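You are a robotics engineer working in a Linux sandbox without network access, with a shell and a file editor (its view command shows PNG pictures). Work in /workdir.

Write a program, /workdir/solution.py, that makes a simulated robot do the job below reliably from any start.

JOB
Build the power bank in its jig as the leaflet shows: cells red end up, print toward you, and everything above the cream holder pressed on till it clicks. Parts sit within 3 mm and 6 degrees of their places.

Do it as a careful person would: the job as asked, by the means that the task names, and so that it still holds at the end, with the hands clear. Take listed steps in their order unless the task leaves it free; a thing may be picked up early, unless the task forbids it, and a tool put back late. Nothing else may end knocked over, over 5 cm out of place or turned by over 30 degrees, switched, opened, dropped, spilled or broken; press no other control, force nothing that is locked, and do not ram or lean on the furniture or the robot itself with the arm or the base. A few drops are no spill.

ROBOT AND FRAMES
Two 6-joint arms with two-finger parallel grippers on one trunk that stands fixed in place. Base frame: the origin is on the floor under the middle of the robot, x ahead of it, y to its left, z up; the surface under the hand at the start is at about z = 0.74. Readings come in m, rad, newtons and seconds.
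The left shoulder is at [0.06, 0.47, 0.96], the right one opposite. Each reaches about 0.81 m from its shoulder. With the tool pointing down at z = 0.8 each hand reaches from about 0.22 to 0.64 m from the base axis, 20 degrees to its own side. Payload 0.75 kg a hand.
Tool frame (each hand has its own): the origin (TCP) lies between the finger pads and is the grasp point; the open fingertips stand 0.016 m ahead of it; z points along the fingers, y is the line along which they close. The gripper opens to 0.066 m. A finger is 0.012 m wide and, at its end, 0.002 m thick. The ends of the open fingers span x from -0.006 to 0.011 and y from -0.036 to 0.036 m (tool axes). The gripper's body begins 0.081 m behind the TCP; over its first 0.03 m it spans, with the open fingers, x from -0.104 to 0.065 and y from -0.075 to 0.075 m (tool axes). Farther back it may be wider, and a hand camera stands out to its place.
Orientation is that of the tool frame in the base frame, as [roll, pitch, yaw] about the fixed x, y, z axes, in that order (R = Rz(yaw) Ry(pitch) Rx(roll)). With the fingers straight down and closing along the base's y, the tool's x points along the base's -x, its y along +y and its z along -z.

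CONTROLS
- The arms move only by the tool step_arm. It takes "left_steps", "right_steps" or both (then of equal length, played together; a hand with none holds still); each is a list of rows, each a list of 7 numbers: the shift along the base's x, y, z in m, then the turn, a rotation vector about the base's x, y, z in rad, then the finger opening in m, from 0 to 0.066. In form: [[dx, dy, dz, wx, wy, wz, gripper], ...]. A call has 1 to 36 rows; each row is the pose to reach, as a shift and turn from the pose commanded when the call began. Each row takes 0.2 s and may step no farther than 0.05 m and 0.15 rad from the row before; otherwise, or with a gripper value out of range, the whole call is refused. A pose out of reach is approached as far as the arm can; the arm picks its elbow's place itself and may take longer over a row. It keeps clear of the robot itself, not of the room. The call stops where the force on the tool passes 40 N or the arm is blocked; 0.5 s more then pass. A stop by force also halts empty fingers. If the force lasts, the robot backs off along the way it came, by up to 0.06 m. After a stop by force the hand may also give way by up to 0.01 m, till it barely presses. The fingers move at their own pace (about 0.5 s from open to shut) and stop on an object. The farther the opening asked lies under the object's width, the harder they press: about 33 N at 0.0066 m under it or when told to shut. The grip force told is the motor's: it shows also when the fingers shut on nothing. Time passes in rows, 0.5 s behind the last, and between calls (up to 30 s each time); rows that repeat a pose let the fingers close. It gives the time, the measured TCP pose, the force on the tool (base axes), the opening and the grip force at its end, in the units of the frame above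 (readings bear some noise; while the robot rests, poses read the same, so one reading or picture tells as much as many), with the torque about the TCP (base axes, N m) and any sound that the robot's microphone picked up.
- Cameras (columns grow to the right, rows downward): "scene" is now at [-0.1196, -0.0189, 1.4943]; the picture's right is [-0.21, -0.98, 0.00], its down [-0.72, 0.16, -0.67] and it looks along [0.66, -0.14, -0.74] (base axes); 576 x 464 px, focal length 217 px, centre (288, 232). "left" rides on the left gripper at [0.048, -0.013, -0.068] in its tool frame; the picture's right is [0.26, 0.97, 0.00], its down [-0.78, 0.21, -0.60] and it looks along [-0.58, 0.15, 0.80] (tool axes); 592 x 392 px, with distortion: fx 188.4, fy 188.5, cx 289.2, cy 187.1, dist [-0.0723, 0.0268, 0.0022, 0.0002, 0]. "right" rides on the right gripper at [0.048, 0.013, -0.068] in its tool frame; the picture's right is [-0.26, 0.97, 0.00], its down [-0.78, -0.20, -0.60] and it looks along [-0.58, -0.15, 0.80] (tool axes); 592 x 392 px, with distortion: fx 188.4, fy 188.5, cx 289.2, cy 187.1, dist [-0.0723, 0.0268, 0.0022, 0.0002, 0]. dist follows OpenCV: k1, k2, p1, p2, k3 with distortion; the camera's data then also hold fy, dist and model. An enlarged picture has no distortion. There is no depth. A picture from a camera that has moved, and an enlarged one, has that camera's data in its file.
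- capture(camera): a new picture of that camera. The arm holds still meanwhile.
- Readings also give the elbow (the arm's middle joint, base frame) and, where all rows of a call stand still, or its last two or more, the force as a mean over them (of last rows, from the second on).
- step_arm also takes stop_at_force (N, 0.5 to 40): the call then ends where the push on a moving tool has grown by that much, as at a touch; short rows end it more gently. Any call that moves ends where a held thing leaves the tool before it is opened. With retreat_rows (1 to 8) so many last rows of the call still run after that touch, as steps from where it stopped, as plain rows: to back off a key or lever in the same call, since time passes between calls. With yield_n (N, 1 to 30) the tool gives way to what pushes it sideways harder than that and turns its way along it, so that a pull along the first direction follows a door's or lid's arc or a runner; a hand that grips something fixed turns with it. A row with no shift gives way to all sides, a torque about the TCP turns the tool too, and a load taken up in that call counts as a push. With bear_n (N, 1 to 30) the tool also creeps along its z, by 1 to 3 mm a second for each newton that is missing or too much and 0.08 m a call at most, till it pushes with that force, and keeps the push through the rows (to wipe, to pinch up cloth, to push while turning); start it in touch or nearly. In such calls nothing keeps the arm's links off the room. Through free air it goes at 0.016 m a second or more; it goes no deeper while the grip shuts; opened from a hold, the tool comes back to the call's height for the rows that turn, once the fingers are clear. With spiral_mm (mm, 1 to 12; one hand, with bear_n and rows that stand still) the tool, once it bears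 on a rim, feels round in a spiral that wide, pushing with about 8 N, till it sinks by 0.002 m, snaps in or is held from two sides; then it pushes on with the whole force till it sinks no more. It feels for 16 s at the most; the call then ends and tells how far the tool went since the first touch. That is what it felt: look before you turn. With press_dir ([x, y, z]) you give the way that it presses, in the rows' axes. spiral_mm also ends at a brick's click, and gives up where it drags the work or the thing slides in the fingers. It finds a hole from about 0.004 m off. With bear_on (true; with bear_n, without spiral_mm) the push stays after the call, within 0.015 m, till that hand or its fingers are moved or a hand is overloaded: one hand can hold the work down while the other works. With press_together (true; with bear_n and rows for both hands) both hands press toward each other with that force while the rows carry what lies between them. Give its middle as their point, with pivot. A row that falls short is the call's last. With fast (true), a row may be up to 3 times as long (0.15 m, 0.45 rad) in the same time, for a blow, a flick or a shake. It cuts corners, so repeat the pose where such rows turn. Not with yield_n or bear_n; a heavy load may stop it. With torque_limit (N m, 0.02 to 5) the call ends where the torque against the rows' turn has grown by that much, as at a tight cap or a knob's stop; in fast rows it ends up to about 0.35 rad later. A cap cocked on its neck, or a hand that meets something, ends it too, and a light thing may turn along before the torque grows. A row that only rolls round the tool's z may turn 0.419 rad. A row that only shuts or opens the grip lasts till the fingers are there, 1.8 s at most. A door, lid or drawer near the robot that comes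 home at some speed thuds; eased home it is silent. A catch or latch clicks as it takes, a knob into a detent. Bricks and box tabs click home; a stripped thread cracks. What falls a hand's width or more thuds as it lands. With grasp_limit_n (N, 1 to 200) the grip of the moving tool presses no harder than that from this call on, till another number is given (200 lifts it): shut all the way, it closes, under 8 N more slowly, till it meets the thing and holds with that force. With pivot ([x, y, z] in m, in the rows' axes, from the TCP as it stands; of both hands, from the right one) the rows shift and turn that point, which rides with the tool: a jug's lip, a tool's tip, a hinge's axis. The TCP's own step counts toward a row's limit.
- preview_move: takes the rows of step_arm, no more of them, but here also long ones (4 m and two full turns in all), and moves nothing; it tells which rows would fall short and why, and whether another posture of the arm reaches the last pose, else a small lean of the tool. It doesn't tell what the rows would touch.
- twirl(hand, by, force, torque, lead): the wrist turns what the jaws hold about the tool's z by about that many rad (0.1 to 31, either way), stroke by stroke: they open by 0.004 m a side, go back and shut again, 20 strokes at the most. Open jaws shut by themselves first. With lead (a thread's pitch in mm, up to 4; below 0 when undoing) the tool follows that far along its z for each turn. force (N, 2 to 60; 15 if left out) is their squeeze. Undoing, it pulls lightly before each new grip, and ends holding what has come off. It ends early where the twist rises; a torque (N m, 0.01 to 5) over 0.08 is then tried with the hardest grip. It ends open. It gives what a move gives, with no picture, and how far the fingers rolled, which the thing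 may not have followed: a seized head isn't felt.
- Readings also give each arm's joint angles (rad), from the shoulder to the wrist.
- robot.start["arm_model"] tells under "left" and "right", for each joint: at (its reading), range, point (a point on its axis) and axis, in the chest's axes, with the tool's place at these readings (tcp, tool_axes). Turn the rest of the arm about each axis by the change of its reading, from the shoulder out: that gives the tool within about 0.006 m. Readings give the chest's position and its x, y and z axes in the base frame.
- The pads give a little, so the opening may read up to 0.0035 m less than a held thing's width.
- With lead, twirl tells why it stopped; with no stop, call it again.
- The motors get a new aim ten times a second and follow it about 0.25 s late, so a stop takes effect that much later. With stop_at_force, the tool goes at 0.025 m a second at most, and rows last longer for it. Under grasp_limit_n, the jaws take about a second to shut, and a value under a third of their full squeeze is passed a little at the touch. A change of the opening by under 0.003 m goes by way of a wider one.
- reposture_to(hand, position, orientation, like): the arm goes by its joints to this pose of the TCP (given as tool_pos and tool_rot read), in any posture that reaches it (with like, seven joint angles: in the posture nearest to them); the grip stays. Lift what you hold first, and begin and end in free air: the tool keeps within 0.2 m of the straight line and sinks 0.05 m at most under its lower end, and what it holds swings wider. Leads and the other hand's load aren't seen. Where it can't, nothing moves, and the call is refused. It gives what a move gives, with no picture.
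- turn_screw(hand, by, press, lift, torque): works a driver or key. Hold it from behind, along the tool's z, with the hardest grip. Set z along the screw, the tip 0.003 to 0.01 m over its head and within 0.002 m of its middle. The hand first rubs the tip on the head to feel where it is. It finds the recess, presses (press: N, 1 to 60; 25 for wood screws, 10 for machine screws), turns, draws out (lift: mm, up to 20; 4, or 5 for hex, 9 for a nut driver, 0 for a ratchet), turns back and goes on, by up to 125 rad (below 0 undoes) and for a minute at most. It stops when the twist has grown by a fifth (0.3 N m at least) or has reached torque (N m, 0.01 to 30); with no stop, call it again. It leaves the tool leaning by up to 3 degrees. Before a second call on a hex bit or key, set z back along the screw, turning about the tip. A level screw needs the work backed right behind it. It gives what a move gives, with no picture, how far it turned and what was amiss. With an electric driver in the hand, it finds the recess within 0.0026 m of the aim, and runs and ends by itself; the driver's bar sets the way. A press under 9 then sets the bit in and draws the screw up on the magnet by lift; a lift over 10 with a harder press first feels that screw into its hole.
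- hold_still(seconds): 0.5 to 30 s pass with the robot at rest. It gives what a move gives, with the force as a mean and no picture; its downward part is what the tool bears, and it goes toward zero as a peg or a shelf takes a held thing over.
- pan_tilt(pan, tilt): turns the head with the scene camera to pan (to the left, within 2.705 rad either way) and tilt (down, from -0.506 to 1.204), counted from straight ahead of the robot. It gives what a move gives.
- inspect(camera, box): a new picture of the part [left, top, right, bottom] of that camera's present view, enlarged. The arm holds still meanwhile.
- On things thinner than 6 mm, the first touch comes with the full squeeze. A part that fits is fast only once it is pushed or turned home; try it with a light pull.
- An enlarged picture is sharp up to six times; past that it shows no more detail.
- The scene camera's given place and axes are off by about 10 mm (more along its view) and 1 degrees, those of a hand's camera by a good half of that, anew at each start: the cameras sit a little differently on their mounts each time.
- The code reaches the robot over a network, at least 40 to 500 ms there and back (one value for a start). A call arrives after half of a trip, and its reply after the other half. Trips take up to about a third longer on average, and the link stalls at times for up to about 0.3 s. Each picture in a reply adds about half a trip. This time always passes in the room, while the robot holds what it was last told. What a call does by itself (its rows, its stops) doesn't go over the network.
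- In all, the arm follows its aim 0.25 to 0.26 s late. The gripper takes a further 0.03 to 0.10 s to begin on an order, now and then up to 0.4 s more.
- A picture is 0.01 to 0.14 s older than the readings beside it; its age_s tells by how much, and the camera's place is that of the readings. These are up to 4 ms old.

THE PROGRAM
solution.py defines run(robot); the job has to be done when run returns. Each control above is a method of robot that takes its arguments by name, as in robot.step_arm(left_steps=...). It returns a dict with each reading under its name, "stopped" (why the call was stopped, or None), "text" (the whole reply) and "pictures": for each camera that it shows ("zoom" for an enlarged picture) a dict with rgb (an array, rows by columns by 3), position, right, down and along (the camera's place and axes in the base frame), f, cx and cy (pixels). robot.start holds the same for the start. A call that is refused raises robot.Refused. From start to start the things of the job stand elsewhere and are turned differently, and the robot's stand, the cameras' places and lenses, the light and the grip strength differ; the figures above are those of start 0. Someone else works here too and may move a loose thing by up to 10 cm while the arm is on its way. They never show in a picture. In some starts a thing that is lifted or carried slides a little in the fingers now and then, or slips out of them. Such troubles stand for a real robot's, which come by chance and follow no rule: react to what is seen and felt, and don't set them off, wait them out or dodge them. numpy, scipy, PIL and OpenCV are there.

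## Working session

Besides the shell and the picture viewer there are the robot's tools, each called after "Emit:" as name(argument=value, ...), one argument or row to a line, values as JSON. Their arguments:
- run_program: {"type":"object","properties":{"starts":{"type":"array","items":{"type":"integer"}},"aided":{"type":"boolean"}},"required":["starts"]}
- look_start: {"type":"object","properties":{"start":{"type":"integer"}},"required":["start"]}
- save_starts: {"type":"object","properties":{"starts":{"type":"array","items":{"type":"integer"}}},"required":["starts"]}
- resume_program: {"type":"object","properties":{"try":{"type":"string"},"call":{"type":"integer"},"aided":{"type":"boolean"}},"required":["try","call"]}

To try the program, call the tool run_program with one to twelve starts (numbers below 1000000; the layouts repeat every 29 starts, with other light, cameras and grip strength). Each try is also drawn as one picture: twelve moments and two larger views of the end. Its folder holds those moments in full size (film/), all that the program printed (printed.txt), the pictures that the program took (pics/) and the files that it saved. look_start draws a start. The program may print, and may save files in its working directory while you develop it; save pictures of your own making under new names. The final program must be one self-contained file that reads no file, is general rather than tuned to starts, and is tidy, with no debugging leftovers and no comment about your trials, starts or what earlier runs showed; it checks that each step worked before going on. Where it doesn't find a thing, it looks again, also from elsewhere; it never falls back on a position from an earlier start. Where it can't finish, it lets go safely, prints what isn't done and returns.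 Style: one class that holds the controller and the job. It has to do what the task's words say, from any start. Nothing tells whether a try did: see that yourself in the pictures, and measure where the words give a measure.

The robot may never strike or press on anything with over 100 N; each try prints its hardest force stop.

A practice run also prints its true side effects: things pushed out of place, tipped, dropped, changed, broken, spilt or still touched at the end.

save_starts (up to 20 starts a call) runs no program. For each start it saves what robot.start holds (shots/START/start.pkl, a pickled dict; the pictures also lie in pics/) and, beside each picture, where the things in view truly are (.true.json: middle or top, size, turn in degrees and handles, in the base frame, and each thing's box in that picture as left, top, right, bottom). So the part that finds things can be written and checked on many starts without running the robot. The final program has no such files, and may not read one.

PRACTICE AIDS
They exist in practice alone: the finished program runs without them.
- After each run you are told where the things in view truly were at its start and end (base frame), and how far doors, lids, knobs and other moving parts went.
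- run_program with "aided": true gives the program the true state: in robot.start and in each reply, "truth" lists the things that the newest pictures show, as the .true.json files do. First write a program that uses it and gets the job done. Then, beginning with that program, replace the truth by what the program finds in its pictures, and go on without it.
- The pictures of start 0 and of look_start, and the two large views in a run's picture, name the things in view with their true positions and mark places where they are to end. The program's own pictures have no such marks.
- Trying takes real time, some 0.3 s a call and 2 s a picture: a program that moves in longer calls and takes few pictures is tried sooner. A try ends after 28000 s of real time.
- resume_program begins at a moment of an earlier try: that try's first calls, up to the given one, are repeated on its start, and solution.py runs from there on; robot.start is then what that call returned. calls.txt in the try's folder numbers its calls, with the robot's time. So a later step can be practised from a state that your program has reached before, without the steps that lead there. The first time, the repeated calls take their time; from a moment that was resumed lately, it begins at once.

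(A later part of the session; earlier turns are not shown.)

View /workdir/pics/a.png

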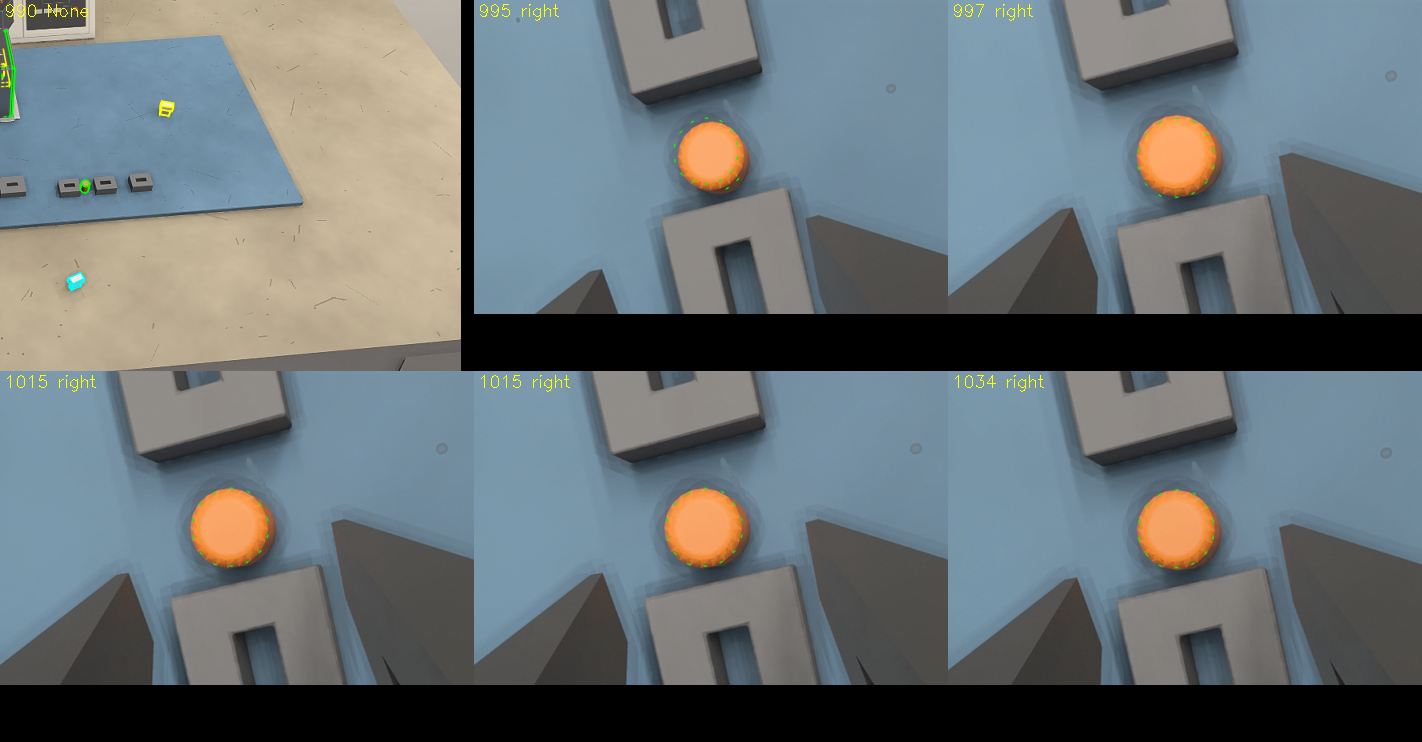

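```bash
cd /workdir; grep -n "^def hidden" -A16 src/b_shapes.py src/c_vision.py; grep -n "^def distances" -A22 src/b_shapes.py; cat dev/ed.py; sed -n 1,30p src/a_pose.py
```

```text
src/b_shapes.py:190:def hidden(points, eye, planes):
src/b_shapes.py-191-    """Which points have one of these convex solids between them and the eye."""
src/b_shapes.py-192-    if not len(planes) or not len(points):
src/b_shapes.py-193-        return np.zeros(len(points), bool)
src/b_shapes.py-194-    flat = planes.reshape(-1, 4).astype(np.float32)
src/b_shapes.py-195-    near = (flat[:, :3] @ points.T.astype(np.float32) + flat[:, 3:]).reshape(len(planes), FACES, -1)
src/b_shapes.py-196-    far = (flat[:, :3] @ eye.astype(np.float32) + flat[:, 3]).reshape(len(planes), FACES, 1)
src/b_shapes.py-197-    with np.errstate(divide="ignore", invalid="ignore"):
src/b_shapes.py-198-        cut = near / (near - far)
src/b_shapes.py-199-    enter = np.where(near > 0, np.where(far > 0, 2, cut), 0).max(1)
src/b_shapes.py-200-    leave = np.where((near <= 0) & (far > 0), cut, 1).min(1)
src/b_shapes.py-201-    return (enter < leave).any(0)
174:def distances(points, solids, cap=25 * MM):
175-    """How far each point is at least from the solids (negative inside), up to cap."""
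176-    flat = points.reshape(-1, 3).astype(np.float32)
177-    out = np.full(len(flat), cap, np.float32)
178-    order = np.flatnonzero(flat[:, 2] < solids.high[:, 2].max(initial=-1) + cap)
179-    order = order[np.argsort(flat[order, 0])]
180-    x, y, z = columns = np.ascontiguousarray(flat[order].T)
181-    for planes, low, high in zip(solids.planes.astype(np.float32), solids.low - cap, solids.high + cap):
182-        span = slice(*np.searchsorted(x, np.float32([low[0], high[0]])))
183-        near = span.start + np.flatnonzero((y[span] > low[1]) & (y[span] < high[1]) & (z[span] > low[2]) & (z[span] < high[2]))
184-        if len(near):
185-            depth = (planes[:, :3] @ columns[:, near] + planes[:, 3:]).max(0)
186-            out[order[near]] = np.minimum(out[order[near]], depth)
187-    return out.reshape(points.shape[:-1])
188-
189-
190-def hidden(points, eye, planes):
191-    """Which points have one of these convex solids between them and the eye."""
192-    if not len(planes) or not len(points):
193-        return np.zeros(len(points), bool)
194-    flat = planes.reshape(-1, 4).astype(np.float32)
195-    near = (flat[:, :3] @ points.T.astype(np.float32) + flat[:, 3:]).reshape(len(planes), FACES, -1)
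196-    far = (flat[:, :3] @ eye.astype(np.float32) + flat[:, 3]).reshape(len(planes), FACES, 1)
import os
os.chdir('/workdir/src')
def sub(f,a,b,n=1):
    s=open(f).read(); assert s.count(a)>=1,(f,a); open(f,'w').write(s.replace(a,b) if n==0 else s.replace(a,b,n))
def between(f,a,b,new):
    s=open(f).read(); i=s.index(a); j=s.index(b,i+1) if b else len(s); open(f,'w').write(s[:i]+new+s[j:])
"""Builds the power bank in its jig."""
from contextlib import suppress
from types import SimpleNamespace as Record

import cv2
import numpy as np
from scipy.optimize import least_squares
from scipy.spatial import ConvexHull
from scipy.spatial.transform import Rotation

MM = 1e-3
DEG = np.pi / 180
EYE = np.eye(4)
X, Y, Z = np.eye(3)


# ---------------------------------------------------------------- poses
# Poses are 4 x 4 matrices; most helpers also take stacks of them.

def unit(v):
    v = np.asarray(v, float)
    return v / np.maximum(np.linalg.norm(v, axis=-1, keepdims=True), 1e-12)


def turn(rotvec):
    rotvec = np.asarray(rotvec, float)
    return Rotation.from_rotvec(rotvec.reshape(-1, 3)).as_matrix().reshape(rotvec.shape + (3,))


def pose(rot=np.eye(3), at=(0, 0, 0)):
```

```bash
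cd /workdir/src; wc -l *; cat build.py; cat e_parts.py
```

```text
    83 a_pose.py
   201 b_shapes.py
     9 build.py
   206 c_vision.py
   178 c_zcolour.py
   127 d_arm.py
   177 e_parts.py
   414 f_job.py
   240 g_plan.py
   380 h_handle.py
   192 i_survey.py
   133 j_job.py
  2340 total
import sys,glob
def source(extra=()):
    out=''
    for f in sorted(glob.glob('/workdir/src/[a-z]_*.py'))+list(extra):
        t=open(f).read().rstrip('\n')+'\n'
        out+=('' if not out else '\n' if t.startswith('    ') else '\n\n')+t
    return out
if __name__=='__main__':
    open('/workdir/solution.py','w').write(source(sys.argv[1:]))
# ---------------------------------------------------------------- the station and the parts
# The station's frame has its origin on the mat under the middle of the jig, x to the robot's right,
# y away from it and z up. A part's frame lies the same way when it is seated, with z = 0 at its foot.

TABLE = -8 * MM
AREA = np.array([(-0.6, -0.45), (0.6, 0.18)])
CELL_SPOTS = [(x, y) for y in (22, -22) for x in (-39, -13, 13, 39)]
PORTS = (-37, -17, 3)

BASE = shape(
    box(116, 68, (3.6, 22), "black", 0.1), *[bore(x, y, 22, 19.05) for x, y in CELL_SPOTS],
    *[rod(x, 0, (22, 56), 7.6, "black", 0, (1,)) + rod(x, 0, (56, 68), 4.5, "black", 0, ()) for x in (-52.5, 52.5)])
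STATION = shape(
    box(800, (-215, 105), (-8, -0.1), "mat", 1),
    *[box(x, 84, (0, 3.3), "silver", 0.1) for x in both_sides(63.6, 72)],
    *[box(x, y, (0, 3.3), "silver", 0.1) for x in both_sides(30, 63.6) for y in both_sides(38.9, 46)],
    *[box(around(-282, 196), around(y, 32), (0, 16), "grey", 0.3) for y in (-110, -175)],
    *[box(around(-190, 84), around(y, 20), (0, 14), "grey", 0.3) + bore(-216, y, 14, 5.7) + bore(-164, y, 14, 5.7) for y in (20, -40)],
    box(around(-70, 80), around(-160, 26), (0, 10), "grey", 0.3), window(-70, -160, 10, 25.2, 5.7),
    box(around(45, 32), around(-160, 26), (0, 10), "grey", 0.3), window(45, -160, 10, 14, 5.2),
    *[box(around(x, 26), around(-170, 20), (0, 12), "grey", 0.3) + window(x, -170, 12, 13.3, 5.6) for x in (115, 160, 205)],
    *[box(around(x, 7), around(-15, 70), (0, 7), "black", 0.3) for x in (-361, -309)],
    box(116, 68, (3.6, 22), "black", 0.1), *[bore(x, y, 22, 19.05) for x, y in CELL_SPOTS])
MAT, FIXTURES = shape(STATION.solids[:1]), shape(STATION.solids[1:])
# The table, the leaflet and the walls; in the robot's frame, the platform that bears the arms and the room that the robot keeps round it.
ROOM = shape(*[box(*spans, None)[-1:] for spans in ((1800, (-700, 400), (-200, -8)), ((-262, 245), (121, 220), (-8, 330)),
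                                                    ((-900, -700), (-700, 400), (-8, 900)), (1800, (290, 400), (-8, 900)))])
WALLS = shape(ROOM.solids[1:])
PLATFORM = shape(box((-300, 170), 1300, (775, 840), None)[-1:])
BODY = shape(box((-300, 188), 1300, (700, 850), None)[-1:], *[box((-30, 150), around(y, 180), (700, 1000), None)[-1:] for y in (-470, 470)])

SHAPES = dict(
    cell=shape(rod(0, 0, (0, 65), 18.5, "teal", 2.5), patch(20, 20, (55.5, 61.5), "red"), disc(65.15, 13.9, "red"), disc(65.15, 6.6, "silver"), patch(14, 14, 1, None, True)),
    holder=shape(box(114, 66, (0, 7), "cream"), box(39.8, 13.9, (7, 16.8), "cream"), window(0, 0, 16.8, 25, 5.2),
                 *[bore(x, y, 7, 19.9) for x, y in CELL_SPOTS], *[bore(x, 0, 7, 5.7) for x in (-52.5, 52.5)],
                 *[bore(x, y, 7, 4.5) for x in (-26, 26) for y in (-22, 22)]),
    rail=shape(box(100, 12, (12.5, 21), "red", 0.8), *[rod(x, 0, (0.4, 12.5), 3.8, "silver", 1, (-1,)) for x in (-26, 26)],
               *[window(x, 0, 12.2, 9, 9, -1, "silver") + bore(x, 0, 21, 4) for x in (-39, -13, 13, 39)]),
    board=shape(box(96, 27, (7.1, 8.6), "green"), box(24, 4.5, (0, 7.1), "black"),
                *[box(around(x, 14.4), 7, (8.6, 23), "silver") + window(x, 0, 23, 12.7, 4.9) for x in PORTS],
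                box(around(24, 18), 7.7, (8.6, 15.7), "black"), box(around(41.8, 6.5), 6.5, (8.6, 13.1), "silver"),
                rod(41.8, 0, (13.1, 24.7), 3.2, "black", 1, (1,))),
    display=shape(box(20, 18, (6.5, 15.5), "white", 0.7), box(12, 3.5, (0, 6.5), "gold", 0.4), window(0, 0, 15.5, 17.8, 15.85, 1, "black"),
                  window(0, -6.4, 15.5, 15.8, 1.4, 1, "azure")),
    shell=shape(*[box(124, y, (0, 88), "slate") for y in both_sides(35, 38)], *[box(x, 76, (0, 88), "slate") for x in both_sides(59, 62)]),
    lid=shape(box(124, 76, (5, 8), "black", 0.2), box(117, 69, (0, 5), "black"), box(55, around(19.2, 11), (5, 21.5), "black", 3),
              *[window(x, 0, 8, 15.7, 8.5) for x in PORTS], window(23.9, 0, 8, 18.8, 16.5), bore(41.6, 0, 8, 11.8)),
    button=shape(rod(0, 0, (0, 14), 10, "orange", 0.9)),
    plug=shape(box(16, 9, (12, 20), "white", 0.8), box(12, 4.6, (0.5, 12), "white", 0.2)))


ROUND = pose(turn(np.outer(np.arange(0, 360, 15) * DEG, Z)))
HALF_TURN = ROUND[12]
# Points on a cell's red band and red top, and their normals.
RED_END = (np.vstack([carry(ROUND, np.array(point) * MM) for point in ((9.25, 0, 54), (9.25, 0, 58.5), (9.25, 0, 63), (5.1, 0, 65))]),
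           np.vstack([carry(ROUND, normal) for normal in (X, X, X, Z)]))
STRIPE = np.array([(x, -6.4, 15.5) for x in np.linspace(-7, 7, 15)]) * MM
PRINT = np.array([(x, -38, z) for z in range(44, 62, 2) for x in np.linspace(-30, 30, 100)]) * MM
UPRIGHT, ON_FRONT, ON_BACK, ON_TOP = pose(turn(np.outer(np.array([0, 90, -90, 180]) * DEG, X)))
ON_LEFT, ON_RIGHT = pose(turn(np.outer(np.array([-90, 90]) * DEG, Y)))
# The ways in which a loose part may lie, as turns in degrees from upright.
TILTS = {name: [a * X for a in about_x] + [a * Y for a in about_y] for name, about_x, about_y in (
    ("cell", (0, 90, 180), ()), ("holder", (0,), ()), ("rail", (0, 90, 180), ()), ("board", (0, 30, -30, 130, -130, 180), ()),
    ("display", (0, 50, -50, 90, -90, 180), (50, -50, 90, -90)), ("shell", (0,), ()), ("lid", (0,), ()), ("button", (0, 90), ()), ("plug", (0, 85, 180), (85,)))}
SPARES = np.array([2.2, 4, 7]) * MM
# How a part may be turned toward the right arm as it enters its seat; only the display has play enough to be askew.
LEANS = np.array([(0, 0, 0), (4, 0, 0), (8, 0, 0), (12, 0, 0), (0, 0, 5), (4, 0, 5), (8, 0, 5)]) * DEG
# Where a grasp does not fit as it is, it may be taken higher, or turned about the vertical, or leaning: rise, twist, lean and cost.
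EASINGS = [(rise * MM, twist * DEG, lean * DEG, 2 * rise + abs(twist + lean) / 6 + 6 * bool(twist or lean))
           for twist, lean in ((0, 0), (0, 10), (0, -10), (15, 0), (-15, 0), (30, 0), (-30, 0), (45, 0), (-45, 0)) for rise in (0, 1.5, 3)]
# The stroke that finds a way in: how far under the rim, how far short and how much of the slope.
STROKE = ((-2.5, 1, 1), (0, 1, 1), (2, 1, 1), (3.5, 0.8, 1), (5, 0.6, 1), (6, 0.3, 0.9), (7, 0, 0.6), (8, 0, 0.3))
# How far a thing may have slid, or have gone astray: shift and turn.
SLID, ASTRAY = (2.5 * MM, 0.07), (7 * MM, 0.25)
AWKWARD = 24
TRIES, MOST_SNAGS = 10, 40
LEVERAGE, BOLDNESS = 0.25, (1, 1.15, 1.5)
RUN_IN, LIFT, HOVER, PROUD = 40 * MM, 40 * MM, 12 * MM, 2 * MM


def gap_cost(gaps):
    return np.where(gaps > -1.2 * MM, 10 * np.exp(-np.maximum(gaps / (1.2 * MM), -1)), np.inf)


def cheapest(costs, most=25):
    order = np.argsort(costs)[:most]
    return order[np.isfinite(costs[order])]


def pinch(at, axis, width, bite=2, cost=0.0, skews=(0,), angles=range(0, 360, 15), shallow=False):
    """Grasps, from all sides, that close along an axis on a point; the tips pass it by bite.

    In a shallow grasp it is the tips' lowest corner that comes to the point."""
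    rows = []
    for angle in angles:
        z = turn(axis * angle * DEG) @ (X if axis is Z else -Z)
        for y in (axis, -axis):
            for skew in skews:
                rot = np.column_stack([np.cross(y, z), y, z]) @ turn(X * skew * DEG)
                tip = TIP_EDGES[int(rot[2, 0] < 0)] if shallow else PAD
                rows.append((pose(rot, np.array(at) * MM + rot @ (bite * MM * Z - tip)), width * MM, cost + 0.1 * abs(skew)))
    return rows


def unlike(turns, tilts, step):
    """The tilts, each turned about the vertical in steps of degrees, but for those that look like an earlier one."""
    kept = []
    for m in (pose(turn(np.outer(np.arange(0, 360, step) * DEG, Z)))[:, None] @ tilts).reshape(-1, 4, 4):
        if not kept or apart(Record(turns=turns), m, np.array(kept)).min() > 4 * DEG:
            kept.append(m)
    return np.array(kept)


def part(name, seats, entries, release, turns, rests, presses, *pinches, slopes=(0, 0), short=1.8, clicks=True, force=12, firm=0.0, slant=0, twin=None):
    """What there is to know of a kind of part.

    It has to find its way in at the entries, in mm over the seat; it lands short of them by some mm, its foot sloping by
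    so many degrees along x and y. It may be let go between the two heights of release, and is then pressed home at the
    presses, with the force at most and the share firm of it at least, by fingers that slant by so many degrees. It looks
    alike after its turns, has the outline of its twin and lies safely on its rests."""
    body = SHAPES[name]
    grasps, widths, costs = map(np.array, zip(*[row for rows in pinches for row in rows]))
    own = placed((body, EYE))
    free, dense = hand_gaps(grasps, widths, own) > -1.2 * MM, surface(body, 3000).points
    for width in set(widths):
        free[widths == width] &= distances(carry(inverse(grasps[widths == width]), dense), placed((fingers_shape(width), EYE)), MM).min(1) > -0.7 * MM
    end_on = (np.linalg.norm(carry(grasps, MOUNT[:3, 3] * [1, 0, 1])[:, :2], axis=1) < 0.018) & (body.size[2] > 3 * body.size[0])
    grasps, widths, costs = grasps[free], widths[free], (costs + 2 * end_on)[free]
    room = [np.min([hand_gaps(grasps @ pose(at=-back * Z), np.minimum(widths + 2 * spare, WIDEST), own) for back in (0, 0.008, 0.02)], 0) for spare in SPARES]
    attitudes = unlike(turns, pose(turn(np.array(TILTS[name]) * DEG)), 7.5 if body.size.max() > 0.03 else 15)
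    return Record(name=name, shape=body, colour=body.solids[0].colour, middle=body.middle, size=body.size, skin=surface(body, 500),
                  points=np.vstack([s.corners for s in body.solids] + [body.edges[::4, :3], surface(body, 150).points]),
                  turns=turns, twin=twin, attitudes=attitudes, rests=unlike(turns, np.array(rests), 15),
                  grasps=grasps, widths=widths, costs=costs, room=np.array(room), passes={},
                  seats=pose(at=np.array(seats) * MM), entries=np.array(entries) * MM, release=np.array(release) * MM,
                  slopes=np.array(slopes) * DEG, short=short * MM, presses=np.array(presses) * MM, clicks=clicks, force=force, firm=firm,
                  slant=slant * DEG, deepest=min(release[1] + 1.5, entries[-1] - 0.6) * MM)


HALF, SLANTS = range(0, 181, 15), (-75, -60, -45, 45, 60, 75)
CELL = part("cell", [(x, y, 4) for x, y in CELL_SPOTS], [18], (0, 8), ROUND, [UPRIGHT], [(0, 0, 65)],
            *[pinch((0, 0, z), X, 18.5, bite, angles=HALF) for z, bite in ((57, 3), (36, 4), (14, 4))],
            slopes=(3, 4), clicks=False, firm=0.35, twin=shifted(ON_TOP, 65 * MM * Z))
HOLDER = part("holder", [(0, 0, 56)], [13], (9.5, 10), ROUND[::12], [UPRIGHT], [(16, 0, 16.8), (-16, 0, 16.8)],
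              pinch((0, 0, 13.5), X, 39.8, 1), *[pinch((x, 0, 13.5), Y, 13.9, 1, cost=0.02 * x) for x in (0, 13)],
              short=0.4, clicks=False, firm=0.35)
RAIL = part("rail", [(0, y, 56.8) for y in (-22, 22)], [5.8], (0, 3), ROUND[::12], [ON_FRONT, ON_TOP], [(-26, 0, 21), (26, 0, 21)],
            pinch((44, 0, 18), Y, 12, cost=1, skews=(0, -5, 5)), *[pinch((x, 0, 17.5), Y, 12, cost=0.015 * x) for x in (0, 26)],
            *[pinch((x, 0, 16.7), Z, 8.8, cost=0.015 * x) for x in (0, 13, 41)],
            short=1.2)
BOARD = part("board", [(0, 0, 65.7)], [7], (0, 3), ROUND[:1], [UPRIGHT], [(3, 0, 23)],
             pinch((-17, 0, 19), X, 54.4, 1), *[pinch((x, 0, 17.5), Y, 7, cost=0.015 * abs(x)) for x in PORTS],
             *[pinch((x, 0, 7.85), Y, 27, 4, cost=1) for x in (-30, 30)], *[pinch((x, y, 7.85), Z, 1.5, 1, cost=1.5) for x in (-30, 30) for y in (-9, 9)],
             slopes=(1.5, 5))
DISPLAY = part("display", [(24, 0, 75.4)], [6], (0, 3), ROUND[:1], [ON_FRONT, ON_BACK, ON_TOP, ON_LEFT, ON_RIGHT], [(0, 0, 15.5)],
               pinch((0, 0, 12), X, 20, 0), pinch((0, 0, 10.5), X, 20, 0, 0.5, angles=SLANTS, shallow=True), pinch((0, 0, 12), Y, 18, 0),
               pinch((0, 0, 2.5), Y, 3.5, cost=1), *[pinch((0, y, 10.7), Z, 9.5, 0, cost=1) for y in (-6, 6)],
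               slopes=(3, 5), twin=HALF_TURN)
SHELL = part("shell", [(0, 0, 3.6)], [60, 18.4], (0, 8), ROUND[:1], [UPRIGHT], [(0, -36.5, 88), (0, 36.5, 88)],
             *[pinch((x, y, 79), X, 3, cost=0.03 * abs(y)) for x in (-60.5, 60.5) for y in (-18, 0, 18)],
             *[pinch((x, y, 79), Y, 3, cost=0.03 * abs(x)) for x in (-30, 0, 30) for y in (-36.5, 36.5)],
             twin=HALF_TURN)
LID = part("lid", [(0, 0, 86.6)], [5], (0, 3), ROUND[:1], [UPRIGHT], [(-4, -9, 8), (0, 19.2, 21.5)],
           pinch((0, 19.2, 16), X, 55, 1), *[pinch((x, 19.2, 16), Y, 11, cost=0.02 * abs(x)) for x in (-18, 0, 18)],
           *[pinch((x, -15, 4), Z, 8, 1, cost=2) for x in (-52, 52)], slopes=(1.5, 2), force=18, firm=1)
BUTTON = part("button", [(41.8, 0, 85.3)], [9.2], (0, 5), ROUND, [UPRIGHT, ON_TOP, ON_FRONT], [(0, 0, 14)],
              pinch((0, 0, 10), X, 10, angles=HALF), pinch((0, 0, 5), X, 10, angles=HALF), pinch((0, 0, 7), Z, 14, 1, cost=1, angles=(0,)),
              slopes=(3, 4), slant=55, twin=shifted(ON_TOP, 14 * MM * Z))
PLUG = part("plug", [(PORTS[i], 0, 83.6) for i in (2, 0, 1)], [5], (0, 2), ROUND[::12], [ON_FRONT, ON_TOP], [(0, 0, 20)],
            pinch((0, 0, 16.5), X, 16, 1), pinch((0, 0, 16.5), X, 16, 0.5, 2, angles=SLANTS, shallow=True), pinch((0, 0, 16), Y, 9, 1),
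            pinch((0, 0, 4), Y, 4.7, 1, cost=1), pinch((0, 0, 10), Z, 19.7, 1, cost=1))
PARTS = (CELL, HOLDER, RAIL, BOARD, DISPLAY, SHELL, LID, BUTTON, PLUG)


def bearable(part, point):
    """How hard a seated part may be pressed at a point; what rides on the board must not lever it off its header."""
    return min(part.force, LEVERAGE / max(abs(point[0]), MM)) if part in (DISPLAY, BUTTON, PLUG) else part.force
```

```bash
cd /workdir/src; cat f_job.py
```

```text
# ---------------------------------------------------------------- the controller

LEARNING = np.array([0.5, 0.6, 0.35, 0.15, 0.15, 0.15])
PARKED = np.array([-0.15, -0.45, 1.75, 0, 1.6, 0])


class Snag(Exception):
    """A step did not work out."""


class PowerBankBuilder:
    def __init__(self, robot):
        self.robot = robot
        self.random = np.random.default_rng(0)
        self.arms = [self.new_arm("right", 1), self.new_arm("left", -1)]
        self.lenses = robot.start["pictures"]
        self.room = pose(turn(Z * np.pi / 2), (-0.065, -0.6225, -0.748))
        self.head = EYE
        self.things = []
        self.last_seen = {}
        self.mat_colours = {}
        self.most_found = np.inf
        self.due = self.fast = self.popped = 0
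        self.mishaps = self.fumbles = 0
        self.built = []
        self.note(robot.start)

    # ------------------------------------------------------------ talking to the robot

    @staticmethod
    def new_arm(name, side):
        mirror = np.diag([1, side, 1, 1]) @ MOUNT @ np.diag([side, 1, 1, 1])
        return Record(name=name, signs=np.array([side, 1, 1, side, 1, side]), shoulder=np.array([0.06, -0.47 * side, 0.96]),
                      mount=mirror, eye=mirror, base=EYE, bias=np.zeros(6), sightings=[], trim=np.zeros((2, 6)), ways=np.zeros(6),
                      width=WIDEST, held=None, declined=np.zeros((0, 6)))

    @property
    def owed(self):
        """How many of the clicks that are due have not been heard, or have been undone."""
        return max(self.due - self.fast, 0)

    def note(self, reply):
        """Takes in a reply's readings; counts the parts that are fast, and how often one came loose while a click was owed."""
        heard = reply.get("heard") or ""
        self.fast += heard.count("snap") - heard.count("pop")
        self.popped = self.popped + heard.count("pop") if self.owed else 0
        for arm in self.arms:
            if arm.name + "_tool_pos" in reply:
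                rot = Rotation.from_euler("xyz", reply[arm.name + "_tool_rot"]).as_matrix()
                arm.counted = np.array(reply[arm.name + "_joint angles"])[READ] * arm.signs
                arm.joints = joints_for(pose(rot, reply[arm.name + "_tool_pos"] - arm.shoulder), arm.counted, 0.08 * MM, 0.002)
                arm.opening = reply[arm.name + "_gripper_width"]
                if arm.held:
                    arm.held.pose = self.tool(arm) @ inverse(arm.grasp)
        return reply

    def call(self, control, mover=None, aim=None, **arguments):
        """Runs one of the robot's controls, keeping track of the moving arm's aim and of what the hands hold."""
        reply = self.note(getattr(self.robot, control)(**arguments))
        stop = reply.get("stopped") or ""
        halted, short = "commanded pose is now" in stop, any("out of reach" in key for key in reply)
        if mover:
            mover.aim = mover.joints if halted else mover.joints + self.lead(mover, mover.joints, mover.ways) if short else aim
        if short:
            mover.declined = np.vstack([mover.declined, aim])
        for arm in self.arms:
            if arm.held and (arm.opening < 0.6 * arm.grip_width - MM or arm.name + " hand): the held thing left" in stop):
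                thing, arm.held = arm.held, None
                if not self.on_stack(thing):
                    self.forget(thing)
                raise Snag("the %s slipped out of the fingers" % thing.part.name)
        if short or halted and "the held thing left" not in stop:
            raise Snag("the %s arm %s" % (mover.name, "was stopped" if halted else "fell short"))
        return reply

    def other(self, arm):
        return self.arms[arm is self.arms[0]]

    def tool(self, arm, joints=None):
        """The tool's true pose in the station's frame."""
        return arm.base @ chain((arm.joints if joints is None else joints) + arm.bias)[0]

    def postures(self, arm, tools):
        return joint_solutions(inverse(arm.base) @ tools) - arm.bias

    @staticmethod
    def freedom(arm, joints):
        """The leeway of postures; there is none near one that the arm fell short of."""
        return np.where((np.abs(joints[..., None, :] - arm.declined).max(-1) < 0.25).any(-1), 0, leeway(joints))

    def posture_near(self, arm, tools, joints):
        """Of the two postures for each tool pose, the one nearer to these joints."""
        both = self.postures(arm, tools)
        first = np.abs(both[..., 0, :] - joints).sum(-1) < np.abs(both[..., 1, :] - joints).sum(-1)
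        return np.where(first[..., None], both[..., 0, :], both[..., 1, :])

    # ------------------------------------------------------------ moving

    def lead(self, arm, joints, ways):
        """How far the joints' aims must lead them so that they move these ways (-1 to 1)."""
        torques = weight_torques(joints)
        trim = np.where(ways > 0, arm.trim[1], arm.trim[0])
        return ways * (DRAG + LOADED_DRAG * np.abs(torques)) - SAG * torques + np.abs(ways) * trim

    def play(self, arm, aims, width=None):
        """Plays joint aims as rows of step_arm; the fingers take up a new opening in the last row."""
        stops = np.vstack([arm.aim, aims])
        tools = chain(stops)[0]
        strides = np.linalg.norm(offset(tools[:-1], tools[1:]).reshape(-1, 2, 3), axis=2) / [0.04, 0.12]
        aims = np.vstack([np.linspace(a, b, int(stride.max()) + 2)[1:] for a, b, stride in zip(stops, stops[1:], strides)])
        while len(aims) > 36:
            self.play(arm, aims[:30])
            aims = aims[30:]
        rows = np.c_[offset(chain(arm.aim)[0], chain(aims)[0]), np.full(len(aims), arm.width)]
        arm.width = rows[-1, 6] = arm.width if width is None else float(np.clip(width, 0, WIDEST))
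        return self.call("step_arm", arm, aims[-1], **{arm.name + "_steps": rows.tolist()})

    def grip(self, arm, width):
        self.play(arm, [arm.aim], width)

    def relax(self, arm):
        """Takes the strain off the joints, so that the arm neither creeps nor bears on anything."""
        arm.ways = np.zeros(6)
        self.play(arm, [arm.joints + self.lead(arm, arm.joints, arm.ways)])

    def swing(self, arm, joints, splits=2):
        """Goes to a posture through free air, in shorter swings if the robot refuses a long one."""
        ways = np.sign(joints - arm.joints)
        aim = np.clip(joints + self.lead(arm, joints, 0.7 * ways), LOWEST + 0.005, HIGHEST - 0.005)
        tool = chain(aim)[0]
        try:
            self.call("reposture_to", arm, aim, hand=arm.name, position=(tool[:3, 3] + arm.shoulder).tolist(),
                      orientation=Rotation.from_matrix(tool[:3, :3]).as_euler("xyz").tolist(), like=np.insert(aim * arm.signs, 2, 0).tolist())
            arm.ways = ways
            arm.trim *= 0.5
        except self.robot.Refused:
            if splits:
                for stop in ((arm.joints + joints) / 2, joints):
                    self.swing(arm, stop, splits - 1)
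            else:
                rows = int(np.abs(joints - arm.joints).sum() / 0.06) + 2
                self.follow(arm, np.linspace(arm.joints, joints, min(rows, 35))[1:], learn=False)

    def follow(self, arm, path, width=None, learn=True):
        """Leads the joints along a path, taking up each joint's slack where it turns back."""
        start = last = arm.joints
        lag, aims, driven = arm.aim - arm.joints, [], np.zeros(6, bool)
        for joints in path:
            moving = np.abs(joints - last) > 0.0005
            arm.ways = np.where(moving, np.sign(joints - last), arm.ways)
            driven |= moving
            lag = np.where(driven, self.lead(arm, joints, arm.ways), lag)
            if not aims:
                aims.append(start + lag)
            aims.append(joints + lag)
            last = np.where(moving, joints, last)
        reply = self.play(arm, aims, width)
        if learn:
            missing = LEARNING * np.clip(arm.aim - arm.joints - self.lead(arm, arm.joints, arm.ways), -0.008, 0.008)
            telling = np.maximum(np.abs(arm.joints - start), np.abs(last - start)) > 0.003
            arm.trim[(arm.ways > 0).astype(int), np.arange(6)] += np.where(driven & telling, missing, 0)
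        return reply

    def straight(self, arm, start, goal, pace):
        """The joint path from a posture straight to a tool pose, in steps of pace metres at most."""
        begin = self.tool(arm, start)
        step = offset(begin, goal)
        rows = int(np.clip(np.ceil(max(np.linalg.norm(step[:3]), 0.2 * np.linalg.norm(step[3:])) / pace), 1, 34))
        return self.posture_near(arm, nudged(begin, np.outer(np.arange(1, rows + 1) / rows, step)), start)

    def glide(self, arm, goal, pace=8 * MM, width=None, learn=True):
        path = self.straight(arm, arm.joints, goal, pace)
        if leeway(path).min() < 0:
            raise Snag("the way leads out of reach")
        return self.follow(arm, path, width, learn)

    def dip(self, arm, depth):
        """Lowers or raises the tool by the shoulder alone, so that it does not stray."""
        turns = np.linspace(0, -depth / jacobian(arm.joints)[2, 1], count(abs(depth), 2.5 * MM) + 1)[1:]
        self.follow(arm, arm.joints + np.outer(turns, np.eye(6)[1]), learn=False)

    def alight(self, arm, tool, point, tolerance, lever=0.0):
        """Lands a point of the tool where a pose has it, over the last stretch by the shoulder alone."""
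        way_down = arm.base[:3, :3] @ jacobian(arm.joints, point)[:3, 1]
        ready = shifted(tool, way_down / way_down[2] * 3.7 * MM)
        self.glide(arm, ready, 4 * MM)
        miss = self.settle(arm, ready, [tolerance, tolerance, 2.5 * MM], point, 8, lever)
        before = carry(self.tool(arm), point) - carry(tool, point)  #D
        for _ in range(3):
            height = (carry(self.tool(arm), point) - carry(tool, point))[2]
            if height > 1.2 * MM:
                self.dip(arm, height + 1.5 * MM)
        print("   alight", self.robot.n, round(miss, 1), (before * 1e3).round(1), ((carry(self.tool(arm), point) - carry(tool, point)) * 1e3).round(1))  #D

    def bear_down(self, arm, point, most, enough):
        """Bears down with a point of the tool, ever harder up to a force, till that is enough or something comes loose."""
        touching, give, popped = arm.aim, -jacobian(arm.joints, point)[2] / STIFFNESS, self.popped
        start = carry(self.tool(arm), point)  #D
        for shares in np.arange(1, 13).reshape(6, 2) / 12:
            if self.popped <= popped and not enough(shares[-1]):
                reply = self.play(arm, touching + np.outer(most * shares, give))
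                print("    F %.1f" % (most * shares[-1]), ((carry(self.tool(arm), point) - start) * 1e3).round(1), reply[arm.name + "_force"])  #D
        self.relax(arm)

    def settle(self, arm, goal, tolerance, point=PAD, tries=4, lever=0.0):
        """Corrects the arm until a point of the tool is where the goal has it, within a tolerance along x, y and z.

        With a lever, all that lies so far from the point has to be about as near."""
        scale = np.r_[np.broadcast_to(tolerance, 3), [1.2 * MM / max(lever, 0.048)] * 3]
        for attempt in range(tries + 1):
            tool = self.tool(arm)
            miss = np.r_[carry(goal, point) - carry(tool, point), offset(tool, goal)[3:]] / scale
            if np.linalg.norm(miss) < 1 or attempt == tries:
                return np.linalg.norm(miss)
            rows = np.kron(np.eye(2), arm.base[:3, :3]) @ jacobian(arm.joints + arm.bias, point) / scale[:, None]
            self.follow(arm, [arm.joints + np.linalg.solve(rows.T @ rows + np.eye(6) / 0.025 ** 2, rows.T @ miss)])

    def arm_solids(self, arm):
        """The hand, the forearm and what the hand holds, as (shape, pose) pairs."""
        _, axes, points = chain(arm.joints + arm.bias)
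        forearm = arm.base @ pose(np.column_stack([np.cross(axes[2], axes[3]), axes[2], axes[3]]), points[2])
        return self.hand_solids(arm) + [(FOREARM_SHAPE, forearm)] + ([(arm.held.part.shape, arm.held.pose)] if arm.held else [])

    def put(self, thing, m):
        """Takes a thing to be at this pose, also within the hand that holds it."""
        thing.pose = m
        for arm in self.arms:
            if arm.held is thing:
                arm.grasp = inverse(m) @ self.tool(arm)

    def lying(self, but=None):
        """The things that no hand holds, as (shape, pose) pairs."""
        return [(thing.part.shape, thing.pose) for thing in self.things if thing is not but and all(thing is not arm.held for arm in self.arms)]

    def obstacles(self, but=None, arm=None):
        """All that is in a hand's way; with an arm, the other arm too."""
        return placed((ROOM, EYE), (BODY, self.room), (STATION, EYE), (BASE, EYE), *self.lying(but), *(self.arm_solids(self.other(arm)) if arm else []))

    def arm_gaps(self, arm, joints, solids):
        """How far the arm and its load stay from the solids in these postures."""
        tools, _, points = chain(joints + arm.bias)
        tools, points = arm.base @ tools, carry(arm.base, points)
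        forearm = points[:, 2:3] + np.linspace(0, 1, 8)[:, None] * (points[:, 3:4] - points[:, 2:3])
        gaps = np.minimum(hand_gaps(tools, arm.opening, solids), distances(forearm, solids, 0.07).min(1) - 0.045)
        if arm.held:
            gaps = np.minimum(gaps, distances(carry(tools @ inverse(arm.grasp), arm.held.part.points), solids).min(1))
        return gaps

    def way_to(self, arm, goal, solids):
        """Postures by way of which the arm gets to the goal without touching anything."""
        start = arm.joints
        ends = self.arm_gaps(arm, np.array([start, goal]), solids)
        tips = self.tool(arm, np.array([start, goal]))[:, :3, 3]

        def free(a, b, margin):
            path = np.linspace(a, b, int(np.abs(b - a).max() / 0.04) + 3)
            away = np.linalg.norm(self.tool(arm, path)[:, None, :3, 3] - tips, axis=2)
            return (self.arm_gaps(arm, path, solids) > np.minimum((ends - MM + 0.12 * away).min(1), margin)).all()

        def raised(joints, by):
            return np.clip(joints + by * np.array([0, -1, 0.25, 0, 0, 0]), LOWEST + 0.05, HIGHEST - 0.05)

        for margin in (16 * MM, 8 * MM) * int(ends[1] > -4 * MM):
            routes = [[], [raised((start + goal) / 2, 0.2)], [raised((start + goal) / 2, 0.45)]]
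            routes += [[raised(start, by), raised(goal, by)] for by in (0.12, 0.25, 0.5, 0.8)]
            routes += [[raised(end, self.random.uniform(0.05, 0.7)) + self.random.normal(0, 0.12, 6) * [1, 0, 1, 1, 1, 0] for end in (start, goal)] for _ in range(25)]
            for route in routes:
                stops = np.clip([start] + route + [goal], LOWEST, HIGHEST)
                if all(free(a, b, margin) for a, b in zip(stops, stops[1:])):
                    return stops
        raise Snag("there is no free way for the %s arm" % arm.name)

    def travel(self, arm, goal):
        """Takes the arm to a posture, in swings that stay near straight lines."""
        stops = self.way_to(arm, goal, self.obstacles(arm=arm))
        for a, b in zip(stops, stops[1:]):
            for pieces in range(1, 6):
                tips = self.tool(arm, np.linspace(a, b, 8 * pieces + 1))[:, :3, 3]
                bows = np.array([tips[8 * i:8 * i + 9] - np.linspace(tips[8 * i], tips[8 * i + 8], 9) for i in range(pieces)])
                if np.linalg.norm(bows, axis=2).max() < 0.13 and bows[..., 2].min() > -0.03:
                    break
            for joints in np.linspace(a, b, pieces + 1)[1:]:
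                self.swing(arm, joints)

    def park(self, arm):
        if np.abs(arm.joints - PARKED).max() > 0.1:
            self.travel(arm, PARKED)

    # ------------------------------------------------------------ looking

    def hand_solids(self, arm):
        return [(body, self.tool(arm)) for body in (fingers_shape(arm.opening), PALM_SHAPE)]

    def look(self, arm, points=None):
        """A picture from a hand's camera (the scene camera, without an arm), enlarged to frame the points."""
        name = arm.name if arm else "scene"
        lens = self.lenses[name]
        size = np.array(lens["rgb"].shape[1::-1])
        low, high = np.zeros(2), size
        if points is not None:
            local = carry(inverse(self.tool(arm) @ arm.eye if arm else self.head), points.reshape(-1, 3))
            flat = np.clip(local[:, :2] / np.maximum(local[:, 2:], 0.01), -1.6, 1.6)
            k1, k2 = lens.get("dist", (0, 0))[:2]
            square = np.square(flat).sum(1, keepdims=True)
            pixels = np.clip(lens["f"] * flat * (1 + k1 * square + k2 * square ** 2) + [lens["cx"], lens["cy"]], 0, size)
            span = size * np.clip((np.ptp(pixels, axis=0) / size).max(), 1 / 6, 1)
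            low = np.clip((pixels.min(0) + pixels.max(0) - span) / 2, 0, size - span)
            high = low + span
        pic = picture(self.call("inspect", camera=name, box=np.r_[low, high].round().astype(int).tolist())["pictures"]["zoom"])
        if arm:
            arm.joints = joints_for(shifted(pic.pose @ inverse(arm.mount), -arm.shoulder), arm.counted, 0.08 * MM, 0.001)
        pic.pose = self.tool(arm) @ arm.eye if arm else self.head
        pic.hands = [body for each in self.arms for body in self.arm_solids(each)[:1 if each is arm else 3]]
        pic.name, pic.blockers = name, placed(*pic.hands).planes
        return pic

    def look_at(self, arm, thing, also=np.zeros((0, 3))):
        """A picture of a thing and of some more points, with all that may hide the thing."""
        middle = carry(thing.pose, thing.part.middle)
        pic = self.look(arm, np.vstack([middle + (carry(thing.pose, thing.part.points) - middle) * 1.15, middle + 0.02 * np.r_[np.eye(3), -np.eye(3)], also]))
        pic.blockers = placed(*pic.hands, *self.lying(thing), (BASE, EYE), (FIXTURES, EYE), (PLATFORM, self.room)).planes
        return pic

    def vantages(self, arm, target, distance, zeniths=(0, 50 * DEG), n=1500):
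        """Postures from which the hand's camera sees a point above the fingertips."""
        zenith, azimuth, roll = self.random.uniform([zeniths[0], -np.pi, -np.pi], [zeniths[1], np.pi, np.pi], (n, 3)).T
        rot = turn(np.outer(azimuth, Z)) @ turn(np.outer(np.pi + zenith, Y)) @ turn(np.outer(roll, Z))
        cameras = pose(rot @ turn(-0.38 * X), target - distance * rot[:, :, 2])
        joints = self.postures(arm, cameras @ inverse(arm.eye)).reshape(-1, 6)
        return joints[self.freedom(arm, joints) > 0.4]

    # ------------------------------------------------------------ calibration

    def find_station(self):
        """Finds the station with the scene camera, and so where the robot stands."""
        told = picture(self.lenses["scene"]).pose
        for cover in (spread([0.05, 0.03, 0.01], [0.02, 0.02, 0.03]), spread(0.005, 0.01)):
            self.head = self.room @ told
            self.stand()
            pic = self.look(None, STATION.corners[0] * 1.1)
            found = locate(STATION, EYE, pic, cover, 20000)
            self.head = inverse(found.pose) @ self.head
            step = offset(found.pose, EYE)
            self.room = pose(turn(step[5] * Z), step[:3] * [1, 1, 0]) @ self.room
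        self.stand()
        pic.pose = self.head
        self.balance(pic)
        return found

    def stand(self):
        for arm in self.arms:
            arm.base = self.room @ pose(at=arm.shoulder)

    def find_fingers(self, arm):
        """Finds how the hand's camera sits, from the fingers in its pictures."""
        found = Record(pose=EYE, cover=about(spread(6 * MM, 0.008), EYE, arm.mount[:3, 3]))
        for width in (0.03, WIDEST):
            self.grip(arm, width)
            pic = self.look(arm, carry(self.tool(arm), np.array([(0, y, z) for y in (-0.04, 0.04) for z in (-0.025, 0.03)])))
            pic.pose, pic.blockers = arm.mount, pic.blockers[:0]
            found = locate(fingers_shape(arm.opening), found.pose, pic, found.cover + spread(0.2 * MM, 0.001), 4000)
        arm.eye = inverse(found.pose) @ arm.mount
        arm.fingers = inverse(arm.eye), np.linalg.inv(np.linalg.cholesky(found.cover + spread(0.2 * MM, 0.002)))
        return found

    def sight_station(self, arm):
        """Takes the station in the hand camera's view as one more measurement of the arm."""
        pic = self.look(arm)
        doubt = 0.15 if len(arm.sightings) > 3 else 1
        found = locate(STATION, EYE, pic, about(spread(0.015 * doubt, 0.04 * doubt), EYE, pic.pose[:3, 3]), 5000)
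        if found.match > 0.45 and found.seen > 80:
            self.balance(pic)
            cover = found.cover + about(spread(0.3 * MM, 0.0015), EYE, pic.pose[:3, 3])
            arm.sightings.append((arm.joints, inverse(pic.pose) @ found.pose, np.linalg.inv(np.linalg.cholesky(cover))))
            self.adjust(arm)
        return found

    def adjust(self, arm):
        """Fits the joints' zeros, the camera's mount and the shoulder's place to all sightings."""
        joints, stations, weights = map(np.array, zip(*arm.sightings))
        eye, base = inverse(arm.fingers[0]), self.room @ pose(at=arm.shoulder)
        usual = np.array([0.01] * 3 + [0.04] * 3 + [0.015, 0.015, 0.004, 0.004, 0.004, 0.02])

        def misfit(p):
            arm.bias, arm.base, arm.eye = p[:6], nudged(base, p[6:12]), nudged(EYE, p[12:]) @ eye
            misses = weights @ offset(EYE, self.tool(arm, joints) @ arm.eye @ stations)[..., None]
            return np.r_[misses.ravel(), p[:12] / usual, arm.fingers[1] @ p[12:]]

        return misfit(least_squares(misfit, np.zeros(18), loss="soft_l1", f_scale=2, x_scale=0.01, diff_step=None, max_nfev=30).x)

    def calibrate(self, arm):
        side = arm.signs[0]
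        for x, y in ((150, -150), (0, 0), (50, -100), (-50, -150), (0, 0), (150, -100), (-70, -100), (0, -50)):
            target = np.array([x if side > 0 else -x - 180, y, 0]) * MM
            joints = self.vantages(arm, target, 0.3)
            tools = self.tool(arm, joints)
            joints = joints[(carry(tools, SKIN[::4, :3])[..., 2].min(1) > 0.14) & (hand_gaps(tools, WIDEST, placed((ROOM, EYE))) > 0.015)]
            novelty = np.min([np.linalg.norm(np.sin((joints - before[0]) / 2), axis=1) for before in arm.sightings or [(PARKED,)]], axis=0)
            self.swing(arm, joints[np.argmax(novelty - 0.08 * np.abs(joints - arm.joints).sum(1))])
            self.sight_station(arm)
        self.swing(arm, PARKED)

    def prepare(self):
        self.stand()
        for arm in self.arms:
            self.swing(arm, PARKED)
        print(round(self.find_station().match, 2), self.room[:3, 3])  #D
        for arm in self.arms:
            found = self.find_fingers(arm)
            self.calibrate(arm)
            arm.home = arm.base
            print(arm.name, round(found.match, 2), len(arm.sightings), round(self.adjust(arm).std(), 2))  #D
        self.midline = np.mean([arm.home[0, 3] for arm in self.arms])
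        self.nearer = self.arms[int(self.midline > 0)]
```

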